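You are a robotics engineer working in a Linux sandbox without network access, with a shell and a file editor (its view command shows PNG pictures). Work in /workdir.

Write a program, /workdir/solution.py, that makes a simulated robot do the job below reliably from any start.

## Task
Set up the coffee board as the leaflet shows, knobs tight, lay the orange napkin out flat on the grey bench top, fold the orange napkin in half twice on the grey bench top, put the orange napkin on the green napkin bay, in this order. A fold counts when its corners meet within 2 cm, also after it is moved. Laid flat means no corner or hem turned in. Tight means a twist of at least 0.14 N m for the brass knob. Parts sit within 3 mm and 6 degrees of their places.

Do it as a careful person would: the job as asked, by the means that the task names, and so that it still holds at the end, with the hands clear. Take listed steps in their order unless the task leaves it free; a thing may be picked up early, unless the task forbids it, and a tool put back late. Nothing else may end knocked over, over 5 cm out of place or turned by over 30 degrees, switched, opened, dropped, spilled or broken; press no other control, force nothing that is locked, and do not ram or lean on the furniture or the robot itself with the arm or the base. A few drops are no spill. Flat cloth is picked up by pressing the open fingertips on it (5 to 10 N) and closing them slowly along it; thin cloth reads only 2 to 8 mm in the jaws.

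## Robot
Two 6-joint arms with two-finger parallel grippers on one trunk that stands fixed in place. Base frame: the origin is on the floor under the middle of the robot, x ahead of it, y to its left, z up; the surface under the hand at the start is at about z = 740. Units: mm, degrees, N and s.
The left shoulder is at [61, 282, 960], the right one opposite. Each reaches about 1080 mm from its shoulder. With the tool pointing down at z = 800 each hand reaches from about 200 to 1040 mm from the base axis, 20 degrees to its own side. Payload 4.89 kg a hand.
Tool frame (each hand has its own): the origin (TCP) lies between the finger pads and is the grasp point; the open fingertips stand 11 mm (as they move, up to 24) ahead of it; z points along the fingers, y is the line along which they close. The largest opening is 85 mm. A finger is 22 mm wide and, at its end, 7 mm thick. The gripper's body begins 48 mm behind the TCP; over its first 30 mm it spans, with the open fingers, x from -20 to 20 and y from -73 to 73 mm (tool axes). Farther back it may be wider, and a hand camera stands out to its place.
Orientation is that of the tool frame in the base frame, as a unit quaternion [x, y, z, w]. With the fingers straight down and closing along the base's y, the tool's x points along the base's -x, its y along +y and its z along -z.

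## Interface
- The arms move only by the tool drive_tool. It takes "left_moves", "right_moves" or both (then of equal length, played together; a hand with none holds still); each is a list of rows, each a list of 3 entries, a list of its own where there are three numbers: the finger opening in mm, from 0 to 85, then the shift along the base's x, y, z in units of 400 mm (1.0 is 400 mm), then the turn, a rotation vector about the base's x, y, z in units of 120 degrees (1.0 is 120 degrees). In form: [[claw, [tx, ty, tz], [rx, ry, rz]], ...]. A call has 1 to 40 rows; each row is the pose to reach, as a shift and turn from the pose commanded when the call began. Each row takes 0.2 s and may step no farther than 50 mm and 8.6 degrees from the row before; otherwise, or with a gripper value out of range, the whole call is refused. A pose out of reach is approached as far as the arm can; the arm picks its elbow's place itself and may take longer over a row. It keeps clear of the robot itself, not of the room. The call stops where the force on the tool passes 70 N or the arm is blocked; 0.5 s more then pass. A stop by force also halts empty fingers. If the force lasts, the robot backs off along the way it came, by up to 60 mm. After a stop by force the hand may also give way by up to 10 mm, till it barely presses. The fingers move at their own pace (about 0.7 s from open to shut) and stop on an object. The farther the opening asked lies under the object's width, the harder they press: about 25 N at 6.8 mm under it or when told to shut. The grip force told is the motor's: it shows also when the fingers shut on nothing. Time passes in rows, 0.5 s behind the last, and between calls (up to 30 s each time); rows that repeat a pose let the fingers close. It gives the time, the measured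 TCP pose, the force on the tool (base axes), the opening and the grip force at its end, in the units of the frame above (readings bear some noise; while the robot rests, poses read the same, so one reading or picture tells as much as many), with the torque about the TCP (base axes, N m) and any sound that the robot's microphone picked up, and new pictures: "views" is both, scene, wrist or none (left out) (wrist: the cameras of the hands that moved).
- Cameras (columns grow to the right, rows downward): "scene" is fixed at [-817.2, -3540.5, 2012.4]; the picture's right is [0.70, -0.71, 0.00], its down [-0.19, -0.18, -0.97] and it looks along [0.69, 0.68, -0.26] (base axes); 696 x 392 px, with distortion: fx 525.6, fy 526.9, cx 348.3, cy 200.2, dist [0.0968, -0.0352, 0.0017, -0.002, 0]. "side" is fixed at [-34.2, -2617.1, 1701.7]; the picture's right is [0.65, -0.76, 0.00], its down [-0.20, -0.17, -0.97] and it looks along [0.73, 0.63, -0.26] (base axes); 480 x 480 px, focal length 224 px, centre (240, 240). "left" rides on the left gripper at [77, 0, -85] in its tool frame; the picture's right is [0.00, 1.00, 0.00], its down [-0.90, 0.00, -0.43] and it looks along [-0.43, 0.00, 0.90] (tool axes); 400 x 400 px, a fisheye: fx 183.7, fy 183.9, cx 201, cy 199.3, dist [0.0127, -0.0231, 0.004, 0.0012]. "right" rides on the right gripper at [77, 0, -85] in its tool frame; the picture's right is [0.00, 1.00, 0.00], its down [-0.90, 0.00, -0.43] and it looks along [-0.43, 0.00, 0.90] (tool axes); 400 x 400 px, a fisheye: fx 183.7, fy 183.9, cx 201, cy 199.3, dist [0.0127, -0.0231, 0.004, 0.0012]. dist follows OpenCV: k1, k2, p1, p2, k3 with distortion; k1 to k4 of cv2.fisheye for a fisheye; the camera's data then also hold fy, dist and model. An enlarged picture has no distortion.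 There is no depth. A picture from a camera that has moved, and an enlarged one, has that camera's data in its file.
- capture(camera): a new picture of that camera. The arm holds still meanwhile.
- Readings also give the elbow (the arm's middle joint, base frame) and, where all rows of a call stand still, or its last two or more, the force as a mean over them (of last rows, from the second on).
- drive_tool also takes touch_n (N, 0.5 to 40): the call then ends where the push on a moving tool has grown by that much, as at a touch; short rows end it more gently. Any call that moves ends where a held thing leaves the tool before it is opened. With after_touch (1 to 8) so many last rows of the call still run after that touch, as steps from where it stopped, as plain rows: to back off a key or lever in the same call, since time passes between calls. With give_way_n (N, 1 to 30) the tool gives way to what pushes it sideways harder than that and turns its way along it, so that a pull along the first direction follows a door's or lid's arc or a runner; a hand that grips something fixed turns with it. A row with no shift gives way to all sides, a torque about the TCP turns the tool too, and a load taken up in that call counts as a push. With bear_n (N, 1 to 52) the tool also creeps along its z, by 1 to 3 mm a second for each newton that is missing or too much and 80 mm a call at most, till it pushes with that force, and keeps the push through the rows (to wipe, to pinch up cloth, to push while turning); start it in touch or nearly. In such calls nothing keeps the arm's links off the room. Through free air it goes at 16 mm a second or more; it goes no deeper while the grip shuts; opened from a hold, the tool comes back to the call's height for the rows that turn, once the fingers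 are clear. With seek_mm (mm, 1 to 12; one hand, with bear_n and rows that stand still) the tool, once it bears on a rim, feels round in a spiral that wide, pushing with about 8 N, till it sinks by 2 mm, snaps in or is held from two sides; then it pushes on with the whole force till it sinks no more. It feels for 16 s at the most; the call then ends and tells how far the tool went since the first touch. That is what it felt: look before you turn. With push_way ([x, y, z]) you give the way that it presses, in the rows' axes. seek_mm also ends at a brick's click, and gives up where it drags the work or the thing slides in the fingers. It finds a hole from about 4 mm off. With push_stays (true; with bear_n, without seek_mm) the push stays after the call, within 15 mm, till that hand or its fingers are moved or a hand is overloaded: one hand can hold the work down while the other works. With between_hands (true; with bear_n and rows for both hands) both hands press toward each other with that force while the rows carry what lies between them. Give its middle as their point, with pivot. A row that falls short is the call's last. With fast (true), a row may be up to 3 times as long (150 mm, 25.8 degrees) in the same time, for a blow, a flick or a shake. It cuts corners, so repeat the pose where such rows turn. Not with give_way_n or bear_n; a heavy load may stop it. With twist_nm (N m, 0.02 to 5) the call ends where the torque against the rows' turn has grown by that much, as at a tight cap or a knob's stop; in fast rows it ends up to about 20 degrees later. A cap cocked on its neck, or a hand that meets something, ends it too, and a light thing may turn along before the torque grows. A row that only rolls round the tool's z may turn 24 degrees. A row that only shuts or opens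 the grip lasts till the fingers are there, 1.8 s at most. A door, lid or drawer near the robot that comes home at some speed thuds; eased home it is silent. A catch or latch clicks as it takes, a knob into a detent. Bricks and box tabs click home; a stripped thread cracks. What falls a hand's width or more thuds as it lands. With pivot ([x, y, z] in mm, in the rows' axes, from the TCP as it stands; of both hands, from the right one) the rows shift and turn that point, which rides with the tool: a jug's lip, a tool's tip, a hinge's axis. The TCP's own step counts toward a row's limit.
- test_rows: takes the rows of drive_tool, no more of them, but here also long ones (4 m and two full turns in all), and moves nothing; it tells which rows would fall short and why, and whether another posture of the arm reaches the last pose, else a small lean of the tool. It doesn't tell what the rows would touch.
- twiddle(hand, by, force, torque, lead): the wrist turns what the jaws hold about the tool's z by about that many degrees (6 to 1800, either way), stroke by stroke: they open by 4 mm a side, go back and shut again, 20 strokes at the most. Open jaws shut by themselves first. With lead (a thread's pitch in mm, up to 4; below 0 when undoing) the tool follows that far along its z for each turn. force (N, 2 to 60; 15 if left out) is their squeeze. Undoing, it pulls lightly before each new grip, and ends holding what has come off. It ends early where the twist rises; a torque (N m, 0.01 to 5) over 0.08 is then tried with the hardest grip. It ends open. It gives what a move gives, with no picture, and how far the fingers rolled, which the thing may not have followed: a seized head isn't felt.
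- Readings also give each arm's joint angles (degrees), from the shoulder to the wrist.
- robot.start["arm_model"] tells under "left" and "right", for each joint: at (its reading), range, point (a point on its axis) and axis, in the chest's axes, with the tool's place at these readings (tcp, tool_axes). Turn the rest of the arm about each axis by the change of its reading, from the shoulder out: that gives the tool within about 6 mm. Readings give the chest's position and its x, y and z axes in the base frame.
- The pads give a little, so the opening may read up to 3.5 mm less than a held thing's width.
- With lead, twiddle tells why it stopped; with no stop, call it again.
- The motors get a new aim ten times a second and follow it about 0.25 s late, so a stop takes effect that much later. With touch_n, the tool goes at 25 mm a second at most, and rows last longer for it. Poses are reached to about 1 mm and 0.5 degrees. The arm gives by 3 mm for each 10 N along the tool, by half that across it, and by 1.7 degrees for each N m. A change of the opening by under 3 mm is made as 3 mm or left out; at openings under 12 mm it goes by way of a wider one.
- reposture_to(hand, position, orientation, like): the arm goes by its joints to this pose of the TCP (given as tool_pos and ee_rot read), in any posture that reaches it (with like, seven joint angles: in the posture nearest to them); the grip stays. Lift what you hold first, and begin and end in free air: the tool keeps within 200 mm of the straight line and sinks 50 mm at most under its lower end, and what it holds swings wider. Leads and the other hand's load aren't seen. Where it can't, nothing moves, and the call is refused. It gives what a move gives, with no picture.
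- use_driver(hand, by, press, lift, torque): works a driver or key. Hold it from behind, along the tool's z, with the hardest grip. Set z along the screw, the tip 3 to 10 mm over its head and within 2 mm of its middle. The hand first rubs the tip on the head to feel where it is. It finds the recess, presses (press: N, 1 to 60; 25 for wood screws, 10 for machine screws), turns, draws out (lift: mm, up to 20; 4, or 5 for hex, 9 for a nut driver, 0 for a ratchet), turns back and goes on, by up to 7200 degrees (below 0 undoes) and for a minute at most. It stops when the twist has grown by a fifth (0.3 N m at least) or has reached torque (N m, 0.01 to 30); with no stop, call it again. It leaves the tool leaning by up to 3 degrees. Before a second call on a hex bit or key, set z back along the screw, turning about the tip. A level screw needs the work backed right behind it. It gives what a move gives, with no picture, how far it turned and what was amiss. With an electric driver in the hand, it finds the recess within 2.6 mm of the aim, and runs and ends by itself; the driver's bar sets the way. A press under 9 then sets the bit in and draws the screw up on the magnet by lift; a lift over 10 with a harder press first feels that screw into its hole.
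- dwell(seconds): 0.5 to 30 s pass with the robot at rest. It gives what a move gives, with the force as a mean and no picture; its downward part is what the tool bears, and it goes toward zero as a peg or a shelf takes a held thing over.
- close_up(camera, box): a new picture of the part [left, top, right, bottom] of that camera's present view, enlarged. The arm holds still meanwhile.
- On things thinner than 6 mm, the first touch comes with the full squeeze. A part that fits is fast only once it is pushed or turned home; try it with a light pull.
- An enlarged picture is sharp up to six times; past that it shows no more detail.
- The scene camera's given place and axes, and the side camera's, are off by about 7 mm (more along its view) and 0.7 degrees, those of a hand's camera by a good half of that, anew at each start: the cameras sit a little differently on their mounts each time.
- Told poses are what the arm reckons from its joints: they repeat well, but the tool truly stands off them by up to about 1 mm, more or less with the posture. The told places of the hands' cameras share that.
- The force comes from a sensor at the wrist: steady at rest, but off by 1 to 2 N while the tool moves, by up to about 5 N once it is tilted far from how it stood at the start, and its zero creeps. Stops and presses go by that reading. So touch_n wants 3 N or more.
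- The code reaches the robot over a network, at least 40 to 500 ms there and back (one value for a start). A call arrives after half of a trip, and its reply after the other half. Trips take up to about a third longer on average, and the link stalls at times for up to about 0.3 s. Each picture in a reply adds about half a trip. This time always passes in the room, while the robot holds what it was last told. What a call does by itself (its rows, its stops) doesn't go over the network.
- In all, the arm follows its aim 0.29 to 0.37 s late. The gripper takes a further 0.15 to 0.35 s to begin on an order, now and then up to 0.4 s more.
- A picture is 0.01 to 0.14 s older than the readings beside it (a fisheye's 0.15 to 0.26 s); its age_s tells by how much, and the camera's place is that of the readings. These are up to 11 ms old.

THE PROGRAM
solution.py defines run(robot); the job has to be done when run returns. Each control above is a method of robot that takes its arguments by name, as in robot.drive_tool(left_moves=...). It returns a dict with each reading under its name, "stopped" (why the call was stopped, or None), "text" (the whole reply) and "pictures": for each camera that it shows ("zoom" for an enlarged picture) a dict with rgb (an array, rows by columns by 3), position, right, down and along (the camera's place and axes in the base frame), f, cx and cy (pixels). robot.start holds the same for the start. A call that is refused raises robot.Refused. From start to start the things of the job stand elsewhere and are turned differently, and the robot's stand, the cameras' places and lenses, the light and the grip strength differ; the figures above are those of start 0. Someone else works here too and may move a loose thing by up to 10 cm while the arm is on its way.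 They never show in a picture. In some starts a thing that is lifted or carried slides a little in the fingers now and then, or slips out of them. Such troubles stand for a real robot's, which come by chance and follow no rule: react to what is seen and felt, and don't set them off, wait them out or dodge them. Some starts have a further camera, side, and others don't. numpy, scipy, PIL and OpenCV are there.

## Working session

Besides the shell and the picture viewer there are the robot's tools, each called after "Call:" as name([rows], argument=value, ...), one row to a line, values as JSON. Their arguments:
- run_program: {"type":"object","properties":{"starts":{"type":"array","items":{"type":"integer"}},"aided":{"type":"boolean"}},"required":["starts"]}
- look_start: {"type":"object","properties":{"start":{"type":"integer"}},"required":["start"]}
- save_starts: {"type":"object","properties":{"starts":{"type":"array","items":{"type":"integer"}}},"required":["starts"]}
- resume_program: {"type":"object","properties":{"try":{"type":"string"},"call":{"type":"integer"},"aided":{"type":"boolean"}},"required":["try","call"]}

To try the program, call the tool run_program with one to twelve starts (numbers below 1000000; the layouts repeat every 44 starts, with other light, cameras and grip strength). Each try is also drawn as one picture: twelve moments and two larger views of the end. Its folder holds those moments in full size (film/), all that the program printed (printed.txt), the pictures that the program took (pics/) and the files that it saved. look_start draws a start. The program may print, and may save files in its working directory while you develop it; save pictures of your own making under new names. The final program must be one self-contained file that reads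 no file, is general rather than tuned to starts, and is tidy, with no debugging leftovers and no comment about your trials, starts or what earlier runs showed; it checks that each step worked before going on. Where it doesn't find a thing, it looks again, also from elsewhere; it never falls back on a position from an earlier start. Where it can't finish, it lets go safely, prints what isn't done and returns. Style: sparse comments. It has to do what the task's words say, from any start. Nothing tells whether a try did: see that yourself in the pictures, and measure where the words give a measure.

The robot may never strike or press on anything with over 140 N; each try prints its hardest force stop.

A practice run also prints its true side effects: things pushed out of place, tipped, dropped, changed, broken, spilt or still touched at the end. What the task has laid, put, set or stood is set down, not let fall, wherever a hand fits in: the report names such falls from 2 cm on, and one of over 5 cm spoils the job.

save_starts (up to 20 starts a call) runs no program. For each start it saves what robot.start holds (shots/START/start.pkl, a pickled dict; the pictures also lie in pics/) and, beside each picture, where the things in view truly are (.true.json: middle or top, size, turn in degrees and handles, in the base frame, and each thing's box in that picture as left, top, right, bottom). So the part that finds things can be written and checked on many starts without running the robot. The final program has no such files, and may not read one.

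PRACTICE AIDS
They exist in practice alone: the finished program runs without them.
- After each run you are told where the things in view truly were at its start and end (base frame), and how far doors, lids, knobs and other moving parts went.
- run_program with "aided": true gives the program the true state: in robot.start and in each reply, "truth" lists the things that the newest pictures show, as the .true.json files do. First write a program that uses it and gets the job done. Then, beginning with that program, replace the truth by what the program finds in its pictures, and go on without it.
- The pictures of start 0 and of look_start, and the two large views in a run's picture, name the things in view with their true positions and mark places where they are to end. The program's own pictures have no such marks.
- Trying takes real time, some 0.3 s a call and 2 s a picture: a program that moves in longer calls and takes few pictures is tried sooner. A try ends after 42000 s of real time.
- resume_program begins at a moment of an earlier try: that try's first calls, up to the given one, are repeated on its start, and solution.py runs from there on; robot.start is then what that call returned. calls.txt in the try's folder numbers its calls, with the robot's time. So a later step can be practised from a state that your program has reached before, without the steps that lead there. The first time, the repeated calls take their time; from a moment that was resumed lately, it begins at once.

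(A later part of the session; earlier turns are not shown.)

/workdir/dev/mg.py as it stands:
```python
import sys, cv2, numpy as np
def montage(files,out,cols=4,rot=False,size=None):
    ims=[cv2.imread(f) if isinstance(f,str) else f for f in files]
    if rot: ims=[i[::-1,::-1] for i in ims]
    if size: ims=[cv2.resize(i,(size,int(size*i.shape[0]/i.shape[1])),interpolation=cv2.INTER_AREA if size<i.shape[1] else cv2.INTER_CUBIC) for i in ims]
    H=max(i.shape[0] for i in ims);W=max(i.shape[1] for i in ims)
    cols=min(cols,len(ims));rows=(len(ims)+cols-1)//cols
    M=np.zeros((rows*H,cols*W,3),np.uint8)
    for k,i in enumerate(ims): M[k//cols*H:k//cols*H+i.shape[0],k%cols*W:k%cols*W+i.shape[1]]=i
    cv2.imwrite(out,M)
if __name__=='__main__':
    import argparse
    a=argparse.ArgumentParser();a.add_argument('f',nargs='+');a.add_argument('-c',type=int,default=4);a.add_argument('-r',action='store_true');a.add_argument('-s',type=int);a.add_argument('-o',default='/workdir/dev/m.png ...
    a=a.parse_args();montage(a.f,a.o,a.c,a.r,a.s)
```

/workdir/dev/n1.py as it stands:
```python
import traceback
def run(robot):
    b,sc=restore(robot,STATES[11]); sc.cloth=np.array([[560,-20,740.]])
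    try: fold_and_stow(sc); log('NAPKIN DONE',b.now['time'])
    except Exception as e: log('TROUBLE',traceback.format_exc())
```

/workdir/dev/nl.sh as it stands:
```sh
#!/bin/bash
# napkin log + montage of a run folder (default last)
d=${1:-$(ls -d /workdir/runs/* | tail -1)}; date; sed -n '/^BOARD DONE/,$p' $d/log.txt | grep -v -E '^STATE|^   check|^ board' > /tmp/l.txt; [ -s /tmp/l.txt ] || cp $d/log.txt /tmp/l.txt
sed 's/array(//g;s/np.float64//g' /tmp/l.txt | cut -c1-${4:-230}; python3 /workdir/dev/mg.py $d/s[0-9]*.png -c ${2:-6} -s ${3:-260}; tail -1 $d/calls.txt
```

```bash
cd /workdir && dev/nl.sh
```

```text
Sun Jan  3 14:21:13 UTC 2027
s1 t1307 c3 look sh 0.96 size [272,275] yaw 7 at [610,-161] sq [254,117] | open 0.94 sides [260,261,254,269] diag 375 365 z [1,4,12,2]
  pull [11.12 11.12] [[-1.2, -1. ,  5.2]), [1.6, 2.6, 5.2])]
s2 t1322 c10 look sh 0.98 size [272,277] yaw 6 at [616,-156] sq [258,117] | open 0.95 sides [259,264,261,272] diag 372 375 z [1,4,12,2]
  pull [8.58 8.58] [[ 1.1, -0.7,  3.7]), [-0.8,  2.5,  4. ])]
s3 t1337 c17 look sh 0.95 size [270,273] yaw 7 at [614,-154] sq [247,118] | open 0.93 sides [259,255,268,274] diag 385 362 z [1,4,10,2]
  pull [13.43 13.43] [[-1.2, -0.5,  5. ]), [1.6, 3.4, 5. ])]
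s4 t1352 c24 look sh 0.96 size [269,278] yaw 4 at [619,-157] sq [255,113] | open 0.94 sides [257,263,266,271] diag 373 375 z [1,4,12,2]
  pull [10.15 10.15] [[ 0.9, -0.7,  5.2]), [-2.2,  1.7,  6. ])]
s5 t1367 c31 look sh 0.99 size [273,277] yaw 6 at [619,-154] sq [258,120] | open 0.97 sides [260,268,270,275] diag 390 368 z [1,4,11,2]
  pull [10.06 10.06] [[-0.9, -0.9,  5.6]), [1.8, 2.9, 5.3])]
s6 t1383 c38 look sh 0.98 size [276,272] yaw 6 at [622,-153] sq [259,113] | open 0.97 sides [259,268,270,272] diag 381 375 z [1,4,10,2]
FLAT 1383.0
s7 t1386 c41 folds 0 sh 0.98 size [276,272] yaw 6 at [621,-153] sq [258,117] | open 0.97 sides [259,268,270,272] diag 381 375 z [1,4,10,2]
s8 t1409 c49 lined sh 0.98 size [272,273] yaw 0 at [592,-117] sq [256,115] | open 0.98 sides [260,265,268,275] diag 382 373 z [1,4,10,2]
   edge x [-23,237,242,-21] true-est [[-1,2,-4]] [[-2,7,-1]] [[6,-2,2]] [[-1,-4,-4]]
  scoop [(1.6, [-0.6, -0.5, -0.8])), (1.6, [ 1.1,  2.2, -2.4]))]
   scooped c58 [0,2,-29]#0 [0,-3,-32]#3 [1.6, 1.6] sides [257,265,268,270] diag 378 372 z [16,4,10,17]
   far x [173,192] true-est [[4,19,-11]] [[-4,1,8]]
   far x [159,114] true-est [[-3,5,1]] [[68,106,8]]
 trouble the napkin's far half did not stay flat
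s11 t1494 c75 folds 0 sh 0.41 size [149,290] yaw -2 at [603,2] sq [80,152] | open 0.43 sides [167,192,88,149] diag 85 279 z [1,1,15,1]
s12 t1498 c78 look sh 0.41 size [149,290] yaw -3 at [603,2] sq [76,150] | open 0.43 sides [167,192,88,149] diag 85 279 z [1,1,15,1]
  hem [(3.3, [529, 18], [645, -126]), (3.7, [678, 64], [593, -142])]
s14 t1519 c86 look sh 0.43 size [147,285] yaw -27 at [596,15] sq [68,148] | open 0.44 sides [139,194,94,157] diag 91 283 z [1,1,7,1]
  hem [(2.9, [696, 50], [574, -117]), (3.3, [696, 50], [524, -108])]
  pinch 40 [('left', 3.6), ('right', 6.8)]
   pinched c90 [71,3,12]#2 [3,-35,10]#1 [3.6, 6.8] sides [141,188,82,156] diag 95 269 z [1,1,1,1]
  taut 125.86 125.68 [(3.6, (0.8)), (7.5, (0.8))]
   laid c93 [71,11,2]#3 [23,-14,3]#1 [3.6, 7.5] sides [225,159,18,219] diag 202 172 z [11,0,2,1]
s16 t1554 c98 look sh 0.62 size [264,229] yaw -12 at [621,73] sq [166,142] | open 0.63 sides [235,215,15,230] diag 217 227 z [11,1,2,1]
  hem [(1.7, [476, 24], [717, -55]), (3.4, [579, 176], [476, 24])]
s18 t1575 c106 look sh 0.61 size [237,250] yaw 5 at [603,18] sq [137,119] | open 0.61 sides [230,210,69,239] diag 217 278 z [11,1,1,1]
  hem [(1.1, [483, 131], [714, 101]), (2.1, [483, 131], [527, -90])]
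s20 t1596 c114 look sh 0.59 size [254,234] yaw 21 at [578,3] sq [141,120] | open 0.6 sides [234,203,86,237] diag 204 288 z [9,1,1,2]
  hem [(1.3, [653, 153], [709, -69]), (1.8, [653, 153], [450, 36])]
  pinch 40 [('left', 2.3), ('right', 2.0)]
   pinched c118 [-10,15,10]#0 [0,-21,9]#3 [2.3, 2.0] sides [224,203,62,163] diag 165 259 z [1,1,1,1]
  taut 126.3 170.5 [(2.3, (-2.1)), (2.0, (3.1))]
   laid c121 [-7,16,2]#0 [1,-24,1]#3 [2.3, 2.0] sides [243,267,244,211] diag 351 328 z [1,1,1,1]
s22 t1633 c126 look sh 0.93 size [268,269] yaw 1 at [601,23] sq [242,137] | open 0.92 sides [244,266,250,269] diag 376 352 z [3,1,1,3]
  hem [(1.0, [720, -103], [478, -112]), (1.7, [725, 159], [484, 147])]
s24 t1655 c134 look sh 0.83 size [268,256] yaw -17 at [585,17] sq [221,129] | open 0.83 sides [205,265,250,258] diag 367 324 z [2,1,1,3]
  hem [(1.2, [735, 94], [673, -140]), (2.0, [450, -49], [673, -140])]
  pinch 40 [('left', 2.3), ('right', 2.0)]
   pinched c138 [-4,16,10]#3 [-10,-25,10]#2 [2.3, 2.0] sides [229,258,182,245] diag 349 296 z [2,1,1,1]
  taut 140.0 155.7 [(2.3, (-2.2)), (2.0, (3.2))]
   laid c141 [-4,19,2]#3 [-8,1,2]#2 [2.3, 2.0] sides [258,263,172,252] diag 339 327 z [1,1,1,1]
s26 t1690 c146 look sh 0.92 size [272,270] yaw -2 at [597,51] sq [242,131] | open 0.92 sides [257,262,238,255] diag 358 358 z [1,1,1,1]
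  hem [(1.0, [479, 187], [728, 166]), (1.8, [479, 187], [467, -63])]
s28 t1712 c154 look sh 0.74 size [266,255] yaw 28 at [600,12] sq [162,139] | open 0.74 sides [255,251,157,227] diag 303 319 z [1,1,1,2]
  hem [(1.3, [662, 176], [737, -35]), (1.7, [662, 176], [440, 55])]
  pinch 40 [('left', 2.0), ('right', 2.0)]
   pinched c158 [-10,24,10]#0 [-14,-20,10]#3 [2.0, 2.0] sides [252,257,173,167] diag 288 300 z [1,1,1,1]
  taut 124.4 170.0 [(2.0, (-2.0)), (2.0, (3.7))]
   laid c161 [-11,28,0]#0 [-11,-28,1]#3 [2.0, 2.0] sides [255,268,274,224] diag 369 352 z [2,1,1,2]
s30 t1748 c166 look sh 0.99 size [275,272] yaw 1 at [593,28] sq [251,136] | open 0.98 sides [254,268,271,274] diag 385 369 z [2,1,1,2]
  hem [(0.9, [726, -102], [463, -107]), (1.8, [722, 165], [474, 154])]
s32 t1770 c174 look sh 0.85 size [266,264] yaw -14 at [588,15] sq [224,132] | open 0.85 sides [210,268,262,262] diag 371 336 z [1,1,1,2]
  hem [(0.4, [738, 103], [682, -142]), (1.7, [442, -36], [682, -142])]
  pinch 40 [('left', 2.0), ('right', 2.0)]
   pinched c178 [1,23,9]#3 [-11,-25,10]#2 [2.0, 2.0] sides [246,261,198,238] diag 355 309 z [3,1,1,1]
  taut 149.3 169.1 [(2.0, (-1.5)), (2.0, (2.5))]
   laid c181 [3,25,-1]#3 [-10,2,2]#2 [2.0, 2.0] sides [260,266,193,241] diag 348 328 z [3,1,1,4]
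s34 t1806 c186 look sh 0.92 size [272,271] yaw -4 at [602,43] sq [239,136] | open 0.91 sides [256,265,244,244] diag 361 352 z [3,1,1,1]
  hem [(0.8, [483, 184], [721, 165]), (1.7, [483, 184], [468, -65])]
s36 t1828 c194 look sh 0.71 size [242,258] yaw 29 at [591,14] sq [205,122] | open 0.72 sides [192,257,204,224] diag 317 305 z [3,1,1,1]
s37 t1848 c202 look sh 0.67 size [233,259] yaw 14 at [594,12] sq [195,124] | open 0.68 sides [184,257,193,220] diag 315 291 z [3,1,1,1]
  hem [(1.3, [656, 159], [714, -45]), (1.8, [714, -45], [534, -134])]
  pinch 40 [('left', 1.6), ('right', 9.6)]
   pinched c206 [-7,24,10]#0 [-10,-16,9]#3 [1.6, 9.6] sides [188,257,200,163] diag 298 266 z [1,1,1,1]
  taut 124.71 125.71 [(2.0, (1.1)), (10.0, (0.2))]
   laid c209 [-8,27,1]#0 [-7,-24,2]#3 [2.0, 10.0] sides [243,266,267,177] diag 346 323 z [2,1,1,1]
s39 t1882 c214 look sh 0.89 size [275,264] yaw -2 at [595,43] sq [229,135] | open 0.88 sides [245,265,264,238] diag 370 344 z [1,1,1,2]
  hem [(0.4, [725, -61], [468, -83]), (1.7, [484, 173], [468, -83])]
s41 t1904 c222 look sh 0.85 size [261,257] yaw -24 at [588,14] sq [232,135] | open 0.85 sides [234,237,251,265] diag 355 342 z [1,1,1,2]
  hem [(0.8, [518, 174], [756, 76]), (0.8, [756, 76], [656, -144])]
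s43 t1926 c230 look sh 0.76 size [261,250] yaw 34 at [573,15] sq [203,127] | open 0.76 sides [187,241,265,238] diag 338 316 z [1,1,1,2]
s44 t1945 c238 look sh 0.69 size [243,254] yaw 20 at [588,15] sq [192,129] | open 0.69 sides [174,259,235,218] diag 334 289 z [1,1,1,2]
  hem [(1.0, [720, -26], [524, -142]), (1.5, [473, 104], [524, -142])]
  pinch 40 [('left', 3.2), ('right', 2.0)]
   pinched c242 [-14,18,9]#3 [-18,-22,11]#2 [3.2, 2.0] sides [193,253,167,220] diag 320 270 z [1,1,1,1]
  taut 126.3 167.7 [(3.2, (-0.9)), (2.0, (2.1))]
   laid c245 [-6,3,3]#3 [-18,-26,1]#2 [3.2, 2.0] sides [235,264,198,234] diag 349 307 z [1,1,1,0]
s46 t1984 c250 look sh 0.87 size [270,269] yaw -4 at [609,38] sq [227,133] | open 0.86 sides [235,268,262,236] diag 370 335 z [1,1,1,1]
  hem [(1.8, [475, -56], [731, -102]), (1.9, [498, 177], [721, 157])]
s48 t2006 c258 look sh 0.70 size [242,257] yaw 36 at [584,17] sq [186,129] | open 0.7 sides [170,265,229,230] diag 337 294 z [1,1,1,1]
  hem [(1.2, [592, 173], [731, 1]), (1.4, [731, 1], [565, -154])]
  pinch 40 [('left', 2.0), ('right', 7.2)]
   pinched c262 [-4,16,4]#0 [-12,-25,8]#3 [2.0, 7.2] sides [171,268,244,164] diag 312 275 z [7,1,1,3]
  taut 124.83 129.68 [(2.3, (-1.5)), (7.5, (2.8))]
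   laid c265 [-8,17,2]#0 [31,41,2]#3 [2.0, 7.5] sides [227,242,243,115] diag 331 237 z [1,1,1,1]
s50 t2041 c270 look sh 0.80 size [274,244] yaw -5 at [603,49] sq [184,125] | open 0.8 sides [233,242,242,150] diag 358 238 z [5,1,1,1]
  hem [(1.3, [723, -25], [459, -59]), (2.1, [503, 173], [459, -59])]
s52 t2063 c278 look sh 0.77 size [257,257] yaw -33 at [594,17] sq [193,140] | open 0.77 sides [221,241,222,164] diag 358 218 z [5,1,1,1]
  hem [(2.0, [711, 82], [630, -155]), (2.3, [550, 186], [453, -28])]
  pinch 40 [('left', 2.9), ('right', 2.0)]
   pinched c282 [41,-2,3]#3 [-13,-24,11]#2 [2.9, 2.0] sides [244,237,180,158] diag 330 213 z [5,1,1,8]
  taut 147.5 157.6 [(2.9, (-0.8)), (2.0, (3.0))]
   laid c285 [27,-37,3]#3 [-16,-28,3]#2 [2.9, 2.0] sides [151,262,155,170] diag 286 232 z [1,1,1,1]
s54 t2098 c290 look sh 0.78 size [270,255] yaw -16 at [633,57] sq [194,161] | open 0.77 sides [147,269,214,155] diag 300 241 z [1,1,1,1]
  hem [(1.9, [481, -10], [728, -96]), (2.6, [533, 172], [712, 167])]
s56 t2120 c298 look sh 0.68 size [258,238] yaw 27 at [589,17] sq [188,133] | open 0.68 sides [146,226,210,147] diag 286 219 z [1,1,1,1]
  hem [(2.7, [461, 71], [524, -139]), (3.1, [732, 15], [524, -139])]
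  pinch 40 [('left', 2.0), ('right', 2.0)]
   pinched c302 [8,20,11]#1 [22,-10,5]#2 [2.0, 2.0] sides [145,154,203,148] diag 253 200 z [1,1,7,1]
  taut 123.91 169.22 [(2.3, (-1.2)), (2.3, (2.5))]
   laid c305 [-6,-13,1]#1 [20,-9,-7]#2 [2.3, 2.3] sides [230,169,208,225] diag 340 238 z [5,2,10,5]
s58 t2156 c310 look sh 0.79 size [282,246] yaw 6 at [573,31] sq [187,135] | open 0.79 sides [231,207,210,226] diag 366 238 z [6,2,1,5]
  hem [(0.7, [688, 166], [444, 119]), (2.2, [709, -19], [448, -101])]
s60 t2178 c318 look sh 0.71 size [266,247] yaw -33 at [572,24] sq [203,150] | open 0.71 sides [220,207,186,235] diag 355 232 z [12,0,1,2]
  hem [(0.7, [523, 190], [440, -31]), (1.5, [440, -31], [612, -148])]
  pinch 40 [('left', 2.0), ('right', 2.0)]
   pinched c322 [21,22,10]#0 [12,-9,11]#1 [2.0, 2.0] sides [165,219,192,227] diag 336 222 z [1,1,1,2]
  taut 140.9 168.0 [(2.3, (-1.7)), (2.0, (2.6))]
   laid c325 [21,26,1]#0 [13,-10,2]#1 [2.3, 2.0] sides [196,243,257,270] diag 363 315 z [1,1,1,15]
s62 t2215 c330 look sh 0.89 size [269,274] yaw -7 at [557,17] sq [244,104] | open 0.89 sides [238,244,255,271] diag 379 331 z [1,1,1,15]
s63 t2235 c338 look sh 0.86 size [264,270] yaw -4 at [567,12] sq [225,103] | open 0.85 sides [230,234,257,265] diag 366 330 z [1,1,1,13]
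  pull [26.84 26.84] [[-1.2, -0.9,  6.1]), [2.4, 1.7, 4.7])]
s64 t2251 c345 look sh 0.93 size [264,281] yaw -7 at [572,12] sq [250,109] | open 0.92 sides [248,255,262,268] diag 361 370 z [1,1,1,8]
  pull [15.17 15.17] [[ 1.6, -1. ,  3.7]), [-0.5,  1.6,  5.1])]
s65 t2266 c352 look sh 0.97 size [271,274] yaw -5 at [572,12] sq [253,106] | open 0.96 sides [254,260,269,273] diag 384 362 z [1,1,1,8]
  pull [11.22 11.22] [[-0.6, -1.3,  4.9]), [1.8, 2. , 5.1])]
s66 t2281 c359 look sh 0.96 size [272,269] yaw -4 at [573,11] sq [250,114] | open 0.95 sides [253,254,268,273] diag 375 365 z [1,1,1,8]
FLAT 2281.9
s67 t2286 c362 folds 0 sh 0.96 size [273,270] yaw -4 at [573,11] sq [250,112] | open 0.95 sides [253,254,268,273] diag 375 365 z [1,1,1,8]
s68 t2309 c370 lined sh 0.97 size [268,276] yaw -4 at [589,-107] sq [254,111] | open 0.96 sides [252,261,268,270] diag 376 367 z [1,1,1,8]
s69 t2331 c378 lined sh 0.95 size [269,269] yaw -2 at [586,-113] sq [253,109] | open 0.95 sides [250,259,263,268] diag 374 361 z [1,1,1,8]
   edge x [-27,235,236,-18] true-est [[5,1,-20]] [[8,6,1]] [[12,4,-1]] [[10,7,-7]]
  scoop [(1.6, [ 0.2, -0.1, -0.3])), (1.6, [-0.5,  1.1,  2.3]))]
   scooped c387 [0,-6,-27]#0 [-4,-23,-15]#1 [1.6, 1.6] sides [248,246,261,272] diag 373 352 z [15,13,1,8]
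   far x [163,190] true-est [[22,31,-19]] [[5,-7,-1]]
   far x [182,117] true-est [[3,0,4]] [[78,108,-1]]
 trouble the napkin's far half did not stay flat
s72 t2414 c403 folds 0 sh 0.38 size [143,286] yaw -19 at [607,-22] sq [82,146] | open 0.39 sides [108,137,110,140] diag 45 245 z [9,8,1,12]
s73 t2418 c406 look sh 0.38 size [144,286] yaw -19 at [607,-22] sq [82,146] | open 0.39 sides [108,137,110,140] diag 45 245 z [9,8,1,12]
  hem [(1.7, [691, 4], [579, -163]), (2.4, [579, 114], [579, -163])]
s75 t2440 c414 look sh 0.41 size [235,191] yaw -28 at [573,9] sq [127,154] | open 0.42 sides [106,147,110,140] diag 63 245 z [1,9,1,9]
  hem [(2.9, [663, 64], [632, -127]), (2.9, [514, 142], [632, -127])]
s77 t2459 c422 look sh 0.42 size [157,294] yaw 19 at [593,19] sq [64,165] | open 0.43 sides [108,150,111,141] diag 66 247 z [1,9,1,9]
  hem [(2.6, [496, 141], [551, -81]), (3.0, [496, 141], [639, -119])]
  pinch 40 [('left', 2.0), ('right', 3.6)]
   pinched c426 [10,10,-8]#1 [-58,-53,11]#3 [2.0, 3.6] sides [70,126,121,137] diag 68 205 z [3,19,1,2]
  taut 127.9 156.7 [(2.0, (-2.2)), (3.6, (2.0))]
   laid c429 [10,11,-6]#1 [-29,47,4]#0 [2.3, 3.6] sides [131,222,151,85] diag 150 216 z [0,9,5,6]
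s79 t2515 c442 look sh 0.57 size [258,217] yaw -38 at [544,5] sq [138,112] | open 0.57 sides [148,259,151,99] diag 180 243 z [1,13,5,1]
  hem [(1.1, [504, 156], [705, 4]), (2.2, [705, 4], [570, -132])]
  pinch 40 [('left', 2.0), ('right', 2.0)]
   pinched c446 [-3,20,-16]#1 [-12,-24,9]#2 [2.0, 2.0] sides [127,195,146,99] diag 158 217 z [1,28,1,1]
  taut 148.4 156.1 [(2.0, (-2.2)), (2.0, (2.5))]
   laid c449 [-6,27,-13]#1 [-11,-26,0]#2 [2.0, 2.0] sides [259,211,271,267] diag 361 349 z [1,16,2,1]
s81 t2551 c454 look sh 0.98 size [274,270] yaw -1 at [597,48] sq [254,119] | open 0.96 sides [255,259,271,265] diag 378 365 z [1,16,4,1]
  pull [10.55 10.55] [[-0.1, -1.5,  5. ]), [2.9, 1.5, 3.1])]
s82 t2567 c461 look sh 0.96 size [280,270] yaw 0 at [598,51] sq [254,118] | open 0.94 sides [257,257,269,263] diag 368 372 z [1,9,4,1]
  pull [12.06 12.06] [[ 2.1, -0.5,  4.5]), [0. , 2. , 5.8])]
s83 t2582 c468 look sh 0.99 size [273,274] yaw -1 at [598,49] sq [255,119] | open 0.97 sides [260,260,275,270] diag 387 366 z [1,9,4,1]
  pull [9.29 9.29] [[-0.5, -1.2,  4.9]), [1.8, 1.8, 6.6])]
s84 t2597 c475 look sh 0.98 size [278,271] yaw -0 at [601,52] sq [257,118] | open 0.97 sides [260,259,272,268] diag 376 373 z [1,10,4,1]
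  pull [7.42 7.42] [[ 1.4, -0.9,  4.2]), [0.2, 1.9, 3.9])]
s85 t2612 c482 look sh 0.99 size [273,274] yaw -1 at [601,50] sq [255,119] | open 0.98 sides [261,261,275,272] diag 388 368 z [1,10,4,1]
  pull [7.65 7.65] [[-0.1, -1. ,  4.2]), [1.9, 1.8, 4.4])]
s86 t2627 c489 look sh 1.00 size [276,274] yaw -1 at [602,52] sq [260,117] | open 0.98 sides [263,262,273,271] diag 383 373 z [1,9,3,1]
FLAT 2627.5
s87 t2631 c492 folds 0 sh 1.00 size [276,275] yaw -1 at [602,52] sq [256,116] | open 0.98 sides [263,262,273,271] diag 383 373 z [1,9,3,1]
s88 t2656 c500 lined sh 1.00 size [274,275] yaw -1 at [587,-111] sq [256,117] | open 0.99 sides [261,261,275,272] diag 383 373 z [1,9,3,1]
   edge x [-22,242,246,-22] true-est [[1,2,-3]] [[-1,-7,6]] [[7,-1,-1]] [[5,-5,-14]]
  scoop [(1.6, [-0.5, -1.3,  0.3])), (1.6, [ 2.4,  2.2, -2.9]))]
   scooped c509 [0,8,-32]#0 [0,-4,-32]#3 [1.6, 1.6] sides [255,256,270,272] diag 378 367 z [17,9,3,17]
   far x [183,177] true-est [[0,6,-4]] [[14,-20,-13]]
   far x [84,177] true-est [[87,-109,7]] [[3,-2,2]]
 trouble the napkin's far half did not stay flat
s91 t2741 c526 folds 0 sh 0.42 size [150,277] yaw 7 at [625,14] sq [55,172] | open 0.42 sides [176,160,104,120] diag 51 262 z [1,8,1,10]
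s92 t2745 c529 look sh 0.42 size [152,274] yaw 3 at [625,15] sq [75,147] | open 0.42 sides [176,160,104,120] diag 51 262 z [1,8,1,10]
  hem [(1.7, [601, 150], [698, -115]), (2.3, [601, 150], [574, -93])]
  pinch 40 [('left', 2.0), ('right', 2.9)]
   pinched c533 [0,14,10]#3 [4,-1,2]#1 [2.0, 2.9] sides [153,131,64,90] diag 53 192 z [1,9,1,1]
  taut 176.2 217.7 [(2.0, (-1.8)), (2.9, (1.7))]
   laid c536 [0,18,1]#3 [3,-2,4]#1 [2.0, 2.9] sides [222,142,169,238] diag 96 238 z [4,0,1,2]
s94 t2781 c541 look sh 0.60 size [268,246] yaw 40 at [706,-18] sq [82,151] | open 0.59 sides [239,167,197,263] diag 98 300 z [4,3,1,8]
  hem [(0.3, [733, 155], [531, -4]), (0.5, [531, -4], [731, -157])]
  pinch 40 [('left', 2.0), ('right', 2.3)]
   pinched c545 [0,22,9]#3 [14,-18,9]#0 [2.0, 2.3] sides [231,167,164,194] diag 73 273 z [1,3,1,2]
  taut 154.4 169.0 [(2.0, (-1.1)), (2.3, (1.7))]
   laid c548 [-1,22,-7]#3 [6,-3,2]#0 [2.0, 2.3] sides [242,231,161,193] diag 260 317 z [0,1,1,10]
s96 t2817 c553 look sh 0.75 size [260,264] yaw 1 at [577,27] sq [198,118] | open 0.75 sides [248,230,172,249] diag 292 337 z [1,1,1,10]
  hem [(1.7, [454, 155], [647, 139]), (2.5, [647, 139], [696, -72])]
s98 t2839 c561 look sh 0.64 size [229,249] yaw 25 at [585,12] sq [190,113] | open 0.64 sides [249,212,168,198] diag 271 306 z [1,1,2,9]
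  hem [(1.7, [443, 79], [567, -128]), (1.9, [627, 168], [443, 79])]
  pinch 40 [('left', 2.0), ('right', 2.0)]
   pinched c565 [15,25,10]#0 [17,-32,10]#1 [2.0, 2.0] sides [196,211,171,224] diag 261 306 z [1,1,2,9]
  taut 139.7 169.91 [(2.0, (-2.1)), (2.0, (2.9))]
   laid c568 [18,28,1]#0 [-1,-21,1]#1 [2.0, 2.0] sides [220,184,253,258] diag 321 322 z [1,1,4,9]
s100 t2875 c573 look sh 0.85 size [264,267] yaw -5 at [562,21] sq [210,121] | open 0.86 sides [248,189,252,264] diag 344 326 z [1,3,1,9]
  pull [23.08 23.08] [[-0.7, -1.9,  5.1]), [1.8, 1.2, 6.2])]
s101 t2911 c588 look sh 0.92 size [281,262] yaw -1 at [621,14] sq [224,128] | open 0.9 sides [243,211,259,265] diag 332 358 z [1,1,1,9]
  hem [(0.4, [500, 143], [761, 140]), (1.2, [761, 140], [716, -117])]
s103 t2933 c596 look sh 0.69 size [251,242] yaw 28 at [580,19] sq [194,123] | open 0.69 sides [197,198,246,249] diag 327 297 z [1,1,1,9]
  hem [(0.4, [745, -27], [530, -143]), (1.0, [601, 167], [745, -27])]
  pinch 40 [('left', 2.3), ('right', 2.0)]
   pinched c600 [-11,12,8]#3 [-15,-20,10]#2 [2.3, 2.0] sides [211,193,171,244] diag 310 266 z [1,0,1,3]
  taut 143.3 167.9 [(2.3, (-2.1)), (2.0, (2.7))]
   laid c603 [-10,14,1]#3 [4,13,2]#2 [2.3, 2.0] sides [260,251,170,261] diag 323 339 z [1,1,1,2]
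s105 t2971 c608 look sh 0.91 size [267,271] yaw -2 at [597,37] sq [220,111] | open 0.9 sides [261,249,204,258] diag 321 363 z [1,1,1,5]
  pull [21.95 21.95] [[ 2.4, -2.1,  6.7]), [-1.4,  1.7,  5.2])]
s106 t2987 c615 look sh 0.86 size [257,276] yaw 2 at [612,35] sq [226,110] | open 0.86 sides [252,248,207,256] diag 341 340 z [1,1,1,5]
  pull [25.05 25.05] [[-0.4, -1.6,  5.4]), [1.8, 1.7, 3.9])]
s107 t3003 c622 look sh 0.94 size [276,270] yaw -0 at [611,28] sq [231,108] | open 0.94 sides [267,258,220,271] diag 331 384 z [1,1,1,6]
  pull [18.96 18.96] [[ 2.3, -2.1,  4. ]), [-0.8,  2. ,  4.8])]
s108 t3019 c629 look sh 0.88 size [262,275] yaw 3 at [619,30] sq [232,105] | open 0.88 sides [261,249,215,262] diag 344 354 z [1,1,1,6]
  pull [18.9 18.9] [[-0.7, -1.1,  4.8]), [2.4, 1.5, 5.7])]
s109 t3034 c636 look sh 0.96 size [273,272] yaw 1 at [619,24] sq [236,105] | open 0.95 sides [269,259,221,272] diag 342 378 z [1,1,1,5]
  pull [13.11 13.11] [[ 3.1, -2.1,  6.6]), [-1.3,  2.1,  5. ])]
s110 t3049 c643 look sh 0.88 size [265,272] yaw 4 at [620,31] sq [233,104] | open 0.88 sides [263,254,214,266] diag 347 356 z [1,1,1,6]
  hem [(0.2, [481, 156], [742, 149]), (0.7, [481, 156], [501, -102])]
s112 t3071 c651 look sh 0.66 size [249,258] yaw 34 at [582,16] sq [155,104] | open 0.66 sides [257,196,138,263] diag 286 300 z [1,1,1,6]
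  hem [(0.3, [609, 189], [740, -31]), (0.6, [609, 189], [448, -6])]
  pinch 40 [('left', 2.3), ('right', 2.0)]
   pinched c655 [-12,21,10]#0 [0,-21,-8]#3 [2.3, 2.0] sides [252,198,132,195] diag 259 276 z [1,1,1,18]
  taut 151.7 170.2 [(2.3, (-2.5)), (2.0, (2.8))]
   laid c658 [-12,25,2]#0 [0,-21,-8]#3 [2.3, 2.0] sides [268,267,252,217] diag 365 342 z [1,1,1,11]
s114 t3107 c663 look sh 0.94 size [274,270] yaw 3 at [596,26] sq [249,104] | open 0.93 sides [268,268,250,271] diag 382 366 z [1,1,1,8]
  pull [12.45 12.45] [[ 2.1, -1.5,  4. ]), [-0.5,  2.2,  4.7])]
s115 t3123 c670 look sh 0.98 size [275,275] yaw 2 at [593,22] sq [261,104] | open 0.96 sides [272,268,266,272] diag 378 385 z [1,1,1,6]
FLAT 3123.2
s116 t3127 c673 folds 0 sh 0.98 size [274,274] yaw 3 at [593,22] sq [260,108] | open 0.96 sides [272,268,266,272] diag 378 385 z [1,1,1,6]
s117 t3151 c681 lined sh 0.99 size [272,276] yaw 1 at [585,-108] sq [261,108] | open 0.97 sides [269,268,272,269] diag 380 382 z [1,1,1,6]
   edge x [-20,243,243,-24] true-est [[5,-2,-12]] [[9,-3,0]] [[4,-4,1]] [[9,-5,-14]]
  scoop [(1.6, [-0.1, -1.1, -0.7])), (1.6, [2.3, 2.5, 1.7]))]
   scooped c690 [0,7,-28]#1 [0,-5,-32]#2 [1.6, 1.6] sides [269,267,266,266] diag 376 379 z [1,16,18,6]
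   far x [185,190] true-est [[9,14,-8]] [[-1,-1,4]]
   far x [81,97] true-est [[84,-87,-1]] [[77,103,4]]
 trouble the napkin's far half did not stay flat
s120 t3235 c707 folds 0 sh 0.32 size [123,302] yaw 31 at [626,5] sq [133,160] | open 0.34 sides [213,142,96,235] diag 328 61 z [15,14,12,1]
s121 t3239 c710 look sh 0.32 size [122,301] yaw 31 at [624,5] sq [130,158] | open 0.34 sides [213,142,96,235] diag 328 61 z [15,14,12,1]
  hem [(1.5, [549, 10], [659, -147]), (2.2, [594, 162], [710, -26])]
  pinch 40 [('left', 3.6), ('right', 3.2)]
   pinched c714 [-7,30,-2]#1 [12,-25,3]#0 [3.6, 3.2] sides [159,97,80,188] diag 256 47 z [9,15,4,1]
  taut 106.6 177.21 [(3.6, (-1.7)), (3.2, (1.7))]
   laid c717 [5,11,4]#3 [12,-25,-3]#0 [3.6, 3.2] sides [184,110,92,206] diag 259 23 z [6,0,1,0]
s123 t3276 c722 look sh 0.26 size [107,294] yaw -6 at [474,38] sq [5,157] | open 0.27 sides [215,109,92,231] diag 274 21 z [10,8,1,1]
  hem [(1.3, [540, 150], [470, -109]), (1.7, [527, 178], [470, -109])]
  pinch 40 [('left', 2.0), ('right', 2.0)]
   pinched c726 [-7,11,14]#2 [1,-14,9]#0 [2.0, 2.0] sides [173,95,83,188] diag 192 22 z [3,9,0,1]
  taut 168.0 194.9 [(2.3, (-2.5)), (2.0, (2.9))]
   laid c729 [104,50,5]#2 [2,-14,-1]#0 [2.3, 2.0] sides [209,116,112,214] diag 281 18 z [5,20,1,3]
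s125 t3313 c734 look sh 0.41 size [160,301] yaw 2 at [654,31] sq [14,113] | open 0.42 sides [231,118,112,236] diag 311 18 z [8,20,1,3]
  hem [(1.7, [572, 75], [720, -117]), (3.7, [730, 113], [720, -117])]
  pinch 40 [('left', 2.0), ('right', 2.9)]
   pinched c738 [14,20,-7]#1 [16,3,8]#0 [2.0, 2.9] sides [155,125,122,157] diag 255 16 z [3,19,1,3]
  taut 139.1 168.2 [(2.0, (-2.0)), (2.9, (1.8))]
   laid c741 [-4,16,-10]#1 [17,-10,2]#0 [2.0, 2.9] sides [194,191,194,223] diag 276 290 z [1,12,2,1]
s127 t3348 c746 look sh 0.77 size [250,271] yaw 0 at [567,36] sq [219,139] | open 0.77 sides [259,203,196,227] diag 305 317 z [1,14,1,1]
  hem [(1.1, [662, -75], [444, -98]), (3.0, [637, 166], [662, -75])]
s129 t3370 c754 look sh 0.65 size [269,222] yaw -33 at [597,15] sq [194,121] | open 0.66 sides [247,176,186,207] diag 288 286 z [1,14,4,1]
  hem [(1.3, [727, 35], [648, -148]), (1.5, [451, 1], [648, -148])]
  pinch 40 [('left', 1.6), ('right', 2.0)]
   pinched c758 [-15,8,10]#3 [21,-25,7]#0 [1.6, 2.0] sides [209,181,178,146] diag 244 260 z [4,14,1,1]
  taut 106.0 198.0 [(1.6, (-2.1)), (1.6, (2.1))]
   laid c761 [-17,12,3]#3 [33,-7,3]#0 [1.6, 1.6] sides [206,257,262,238] diag 340 338 z [1,16,4,1]
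s131 t3408 c766 look sh 0.87 size [256,269] yaw 1 at [604,18] sq [221,123] | open 0.86 sides [209,256,261,257] diag 341 352 z [1,16,3,1]
  pull [19.75 19.75] [[-0.7, -1.8,  5.2]), [2.8, 1.6, 4.6])]
s132 t3423 c773 look sh 0.88 size [265,280] yaw 0 at [604,15] sq [224,128] | open 0.86 sides [212,258,270,263] diag 326 379 z [1,16,3,1]
  pull [27.02 27.02] [[ 2.8, -1.8,  3.9]), [-1.8,  1.9,  4.3])]
s133 t3439 c780 look sh 0.84 size [262,263] yaw 0 at [600,12] sq [225,117] | open 0.83 sides [215,250,266,264] diag 355 347 z [1,15,2,1]
  pull [21.51 21.51] [[-0.8, -1.4,  5. ]), [2.3, 1.3, 6.7])]
s134 t3455 c787 look sh 0.92 size [272,271] yaw 2 at [606,10] sq [224,127] | open 0.9 sides [218,263,274,267] diag 344 376 z [1,16,1,1]
  pull [17.54 17.54] [[ 2.5, -2.4,  5. ]), [-1.5,  2.1,  4.9])]
s135 t3470 c794 look sh 0.85 size [264,261] yaw -1 at [602,6] sq [233,117] | open 0.84 sides [221,253,266,266] diag 361 349 z [1,16,2,1]
  pull [20.33 20.33] [[ 0.2, -1.5,  4.5]), [1.8, 2. , 5.4])]
s136 t3486 c801 look sh 0.91 size [273,268] yaw 15 at [593,-42] sq [227,121] | open 0.9 sides [216,253,275,267] diag 347 365 z [1,13,1,1]
  hem [(0.4, [430, 50], [523, -192]), (0.6, [690, 119], [430, 50])]
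  pinch 40 [('left', 2.0), ('right', 2.3)]
   pinched c805 [13,10,10]#2 [11,-19,-3]#1 [2.0, 2.3] sides [218,184,267,269] diag 313 343 z [1,14,1,1]
  taut 156.0 184.2 [(2.0, (-1.6)), (2.3, (1.6))]
   laid c808 [12,14,2]#2 [12,-18,-9]#1 [2.0, 2.3] sides [263,216,268,268] diag 360 356 z [1,12,1,1]
s138 t3521 c813 look sh 0.96 size [273,272] yaw 2 at [582,18] sq [251,114] | open 0.94 sides [254,263,273,268] diag 378 370 z [1,16,3,1]
  pull [10.09 10.09] [[-0.7, -1.4,  3.8]), [1.5, 2. , 4.2])]
s139 t3536 c820 look sh 0.96 size [271,271] yaw 3 at [579,10] sq [252,114] | open 0.94 sides [262,255,274,269] diag 373 375 z [1,16,2,1]
  pull [10.4 10.4] [[ 0.7, -1.6,  7.4]), [-1.8,  0.8,  5.2])]
s140 t3552 c827 look sh 0.97 size [272,276] yaw 4 at [577,8] sq [259,114] | open 0.96 sides [268,261,274,273] diag 390 371 z [1,16,3,1]
  pull [10. 10.] [[-0.9, -1.6,  6.4]), [1.8, 1.9, 3.2])]
s141 t3588 c842 look sh 0.98 size [272,273] yaw 17 at [626,-35] sq [254,121] | open 0.97 sides [266,256,272,273] diag 383 370 z [1,17,3,1]
  pull [8.56 8.56] [[-0.8, -1.5,  6.1]), [0.2, 2. , 4.5])]
s142 t3603 c849 look sh 0.98 size [273,273] yaw 16 at [623,-36] sq [256,114] | open 0.97 sides [267,261,275,271] diag 383 376 z [1,16,3,1]
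FLAT 3603.2
s143 t3607 c852 folds 0 sh 0.98 size [272,272] yaw 16 at [623,-35] sq [259,115] | open 0.97 sides [267,261,275,271] diag 383 376 z [1,16,3,1]
s144 t3630 c860 lined sh 0.96 size [268,271] yaw 1 at [587,-112] sq [254,117] | open 0.94 sides [265,259,268,270] diag 381 370 z [1,16,2,1]
   edge x [-23,239,238,-20] true-est [[-4,3,-3]] [[9,10,-1]] [[14,5,-3]] [[5,-5,3]]
  scoop [(1.6, [-0.1, -1.4,  3.9])), (1.6, [ 1.9,  0.7, -3.5]))]
   scooped c869 [0,0,-34]#2 [-10,-20,-33]#1 [1.6, 1.6] sides [257,262,273,270] diag 382 369 z [1,26,18,1]
   far x [163,189] true-est [[26,33,-26]] [[7,-5,-1]]
   far x [183,195] true-est [[4,2,0]] [[4,-2,0]]
   placed c876 [0,-2,-33]#2 [17,12,-28]#1 [1.6, 1.6] PAIRS [-10,-6,35]=37 [-16,-4,18]=24 top 36
   free c880 [] PAIRS [-1,-7,2]=7 [-7,3,1]=8 top 13
   dabbed c890 [] PAIRS [-1,-7,2]=7 [-4,-1,1]=4 top 12
s147 t3723 c893 folds 1 sh 0.49 size [136,276] yaw 2 at [551,-103] sq [129,103] | open 0.5 PAIRS [-1,-7,2]=7 [-4,-1,1]=4 top 12
s148 t3747 c901 lined sh 0.49 size [277,136] yaw -3 at [589,-116] sq [128,106] | open 0.49 PAIRS [7,-3,2]=8 [1,-6,1]=6 top 13
   edge x [-22,245,249,-22] true-est [[4,-1,-2],[0,1,-11]] [[4,1,-1],[5,-4,0]] [[1,125,-6]] [[4,130,-5]]
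  scoop [(2.0, [ 0.3, -4.8,  1.1])), (2.0, [ 1.6,  5.7, -1.2]))]
   scooped c910 [0,2,-27]#3 [-59,30,83]#3 [2.0, 2.0] PAIRS [1,-5,1]=5 [-7,0,0]=7 top 16
   far x [173,197] true-est [[16,13,-19]] [[-8,129,0]]
   far x [163,174] true-est [[0,3,0],[2,-3,1]] [[-9,129,1]]
   placed c918 [-1,1,-28]#3 [-71,-20,71]#3 [2.0, 2.0] SPREAD 34 xy 19 [[5,4,1],[7,0,2],[-12,0,30],[-1,-4,34]] top 34
   free c922 [] SPREAD 10 xy 6 [[0,1,1],[2,-2,1],[-2,1,5],[0,1,10]] top 19
   dabbed c927 [] SPREAD 10 xy 6 [[0,1,1],[3,-2,1],[-2,1,4],[-1,1,10]] top 19
s151 t3825 c930 folds 2 sh 0.25 size [138,137] yaw 5 at [528,-123] sq [132,100] | open 0.26 SPREAD 10 xy 6 [[0,1,1],[3,-2,1],[-2,1,4],[-1,1,10]] top 19
s152 t3846 c938 lined sh 0.26 size [138,138] yaw 0 at [521,14] sq [131,104] | open 0.25 SPREAD 11 xy 6 [[-1,0,1],[3,3,1],[-1,-2,5],[-1,-2,10]] top 16
   edge x [-22,109,112,-23] true-est [[1,1,-13],[4,2,-10],[-2,-2,-5],[-2,-1,1]] [[-127,0,-16]] [[-130,134,-9]] [[-1,132,-4]]
  scoop [(3.2, [ 0.4, -1.5,  5.7]))]
   scooped c948 [1,3,-30]#0 [3.2] SPREAD 6 xy 6 [[0,-1,17],[3,2,19],[-2,-1,19],[-1,1,20]] top 20
   hanging c949 [2,1,-30]#2 [2.9] SPREAD 6 xy 6 [[-2,-1,264],[2,3,263],[-1,-2,264],[0,-1,265]] top 265
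   placed c951 [1,1,-30]#0 [2.9] SPREAD 6 xy 6 [[-1,-1,46],[3,3,46],[-1,-1,47],[0,0,48]] top 48
   free c954 [] SPREAD 21 xy 13 [[-7,0,9],[-1,0,12],[2,-1,19],[6,0,26]] top 26
s153 t3922 c960 bay sh 0.27 size [147,143] yaw -1 at [705,518] sq [128,120] | open 0.27 SPREAD 16 xy 12 [[-6,0,9],[-2,0,10],[2,-1,14],[6,0,20]] top 24
TROUBLE Traceback (most recent call last):
  File "solution.py", line 2077, in run
    try: fold_and_stow(sc); log('NAPKIN DONE',b.now['time'])
         ~~~~~~~~~~~~~^^^^
  File "solution.py", line 1936, in fold_and_stow
    return stow(scene, sheet)
  File "solution.py", line 1919, in stow
    raise Lost("the napkin does not lie neatly in its bay")
<run_path>.Lost: the napkin does not lie neatly in its bay

1363 3922.8 s close_up
```

View /workdir/dev/m.png

```text
read_image /workdir/dev/m.png failed: ret.returncode=1, ret.stderr=b'convert: the picture is 1560x6760 pixels; each side may be at most 4096\n'
```

```bash
cd /workdir
cd runs/054_start11 && python3 ../../dev/mg.py s01_* s09_* s10_* s22_* s26_* s30_* s34_* s39_* s70_* s71_* s89_* s90_* s105_* s109_* s134_* s145_* s146_* s149_* s150_* s153_* -c 5 -s 320
```

```text
(no output)
```

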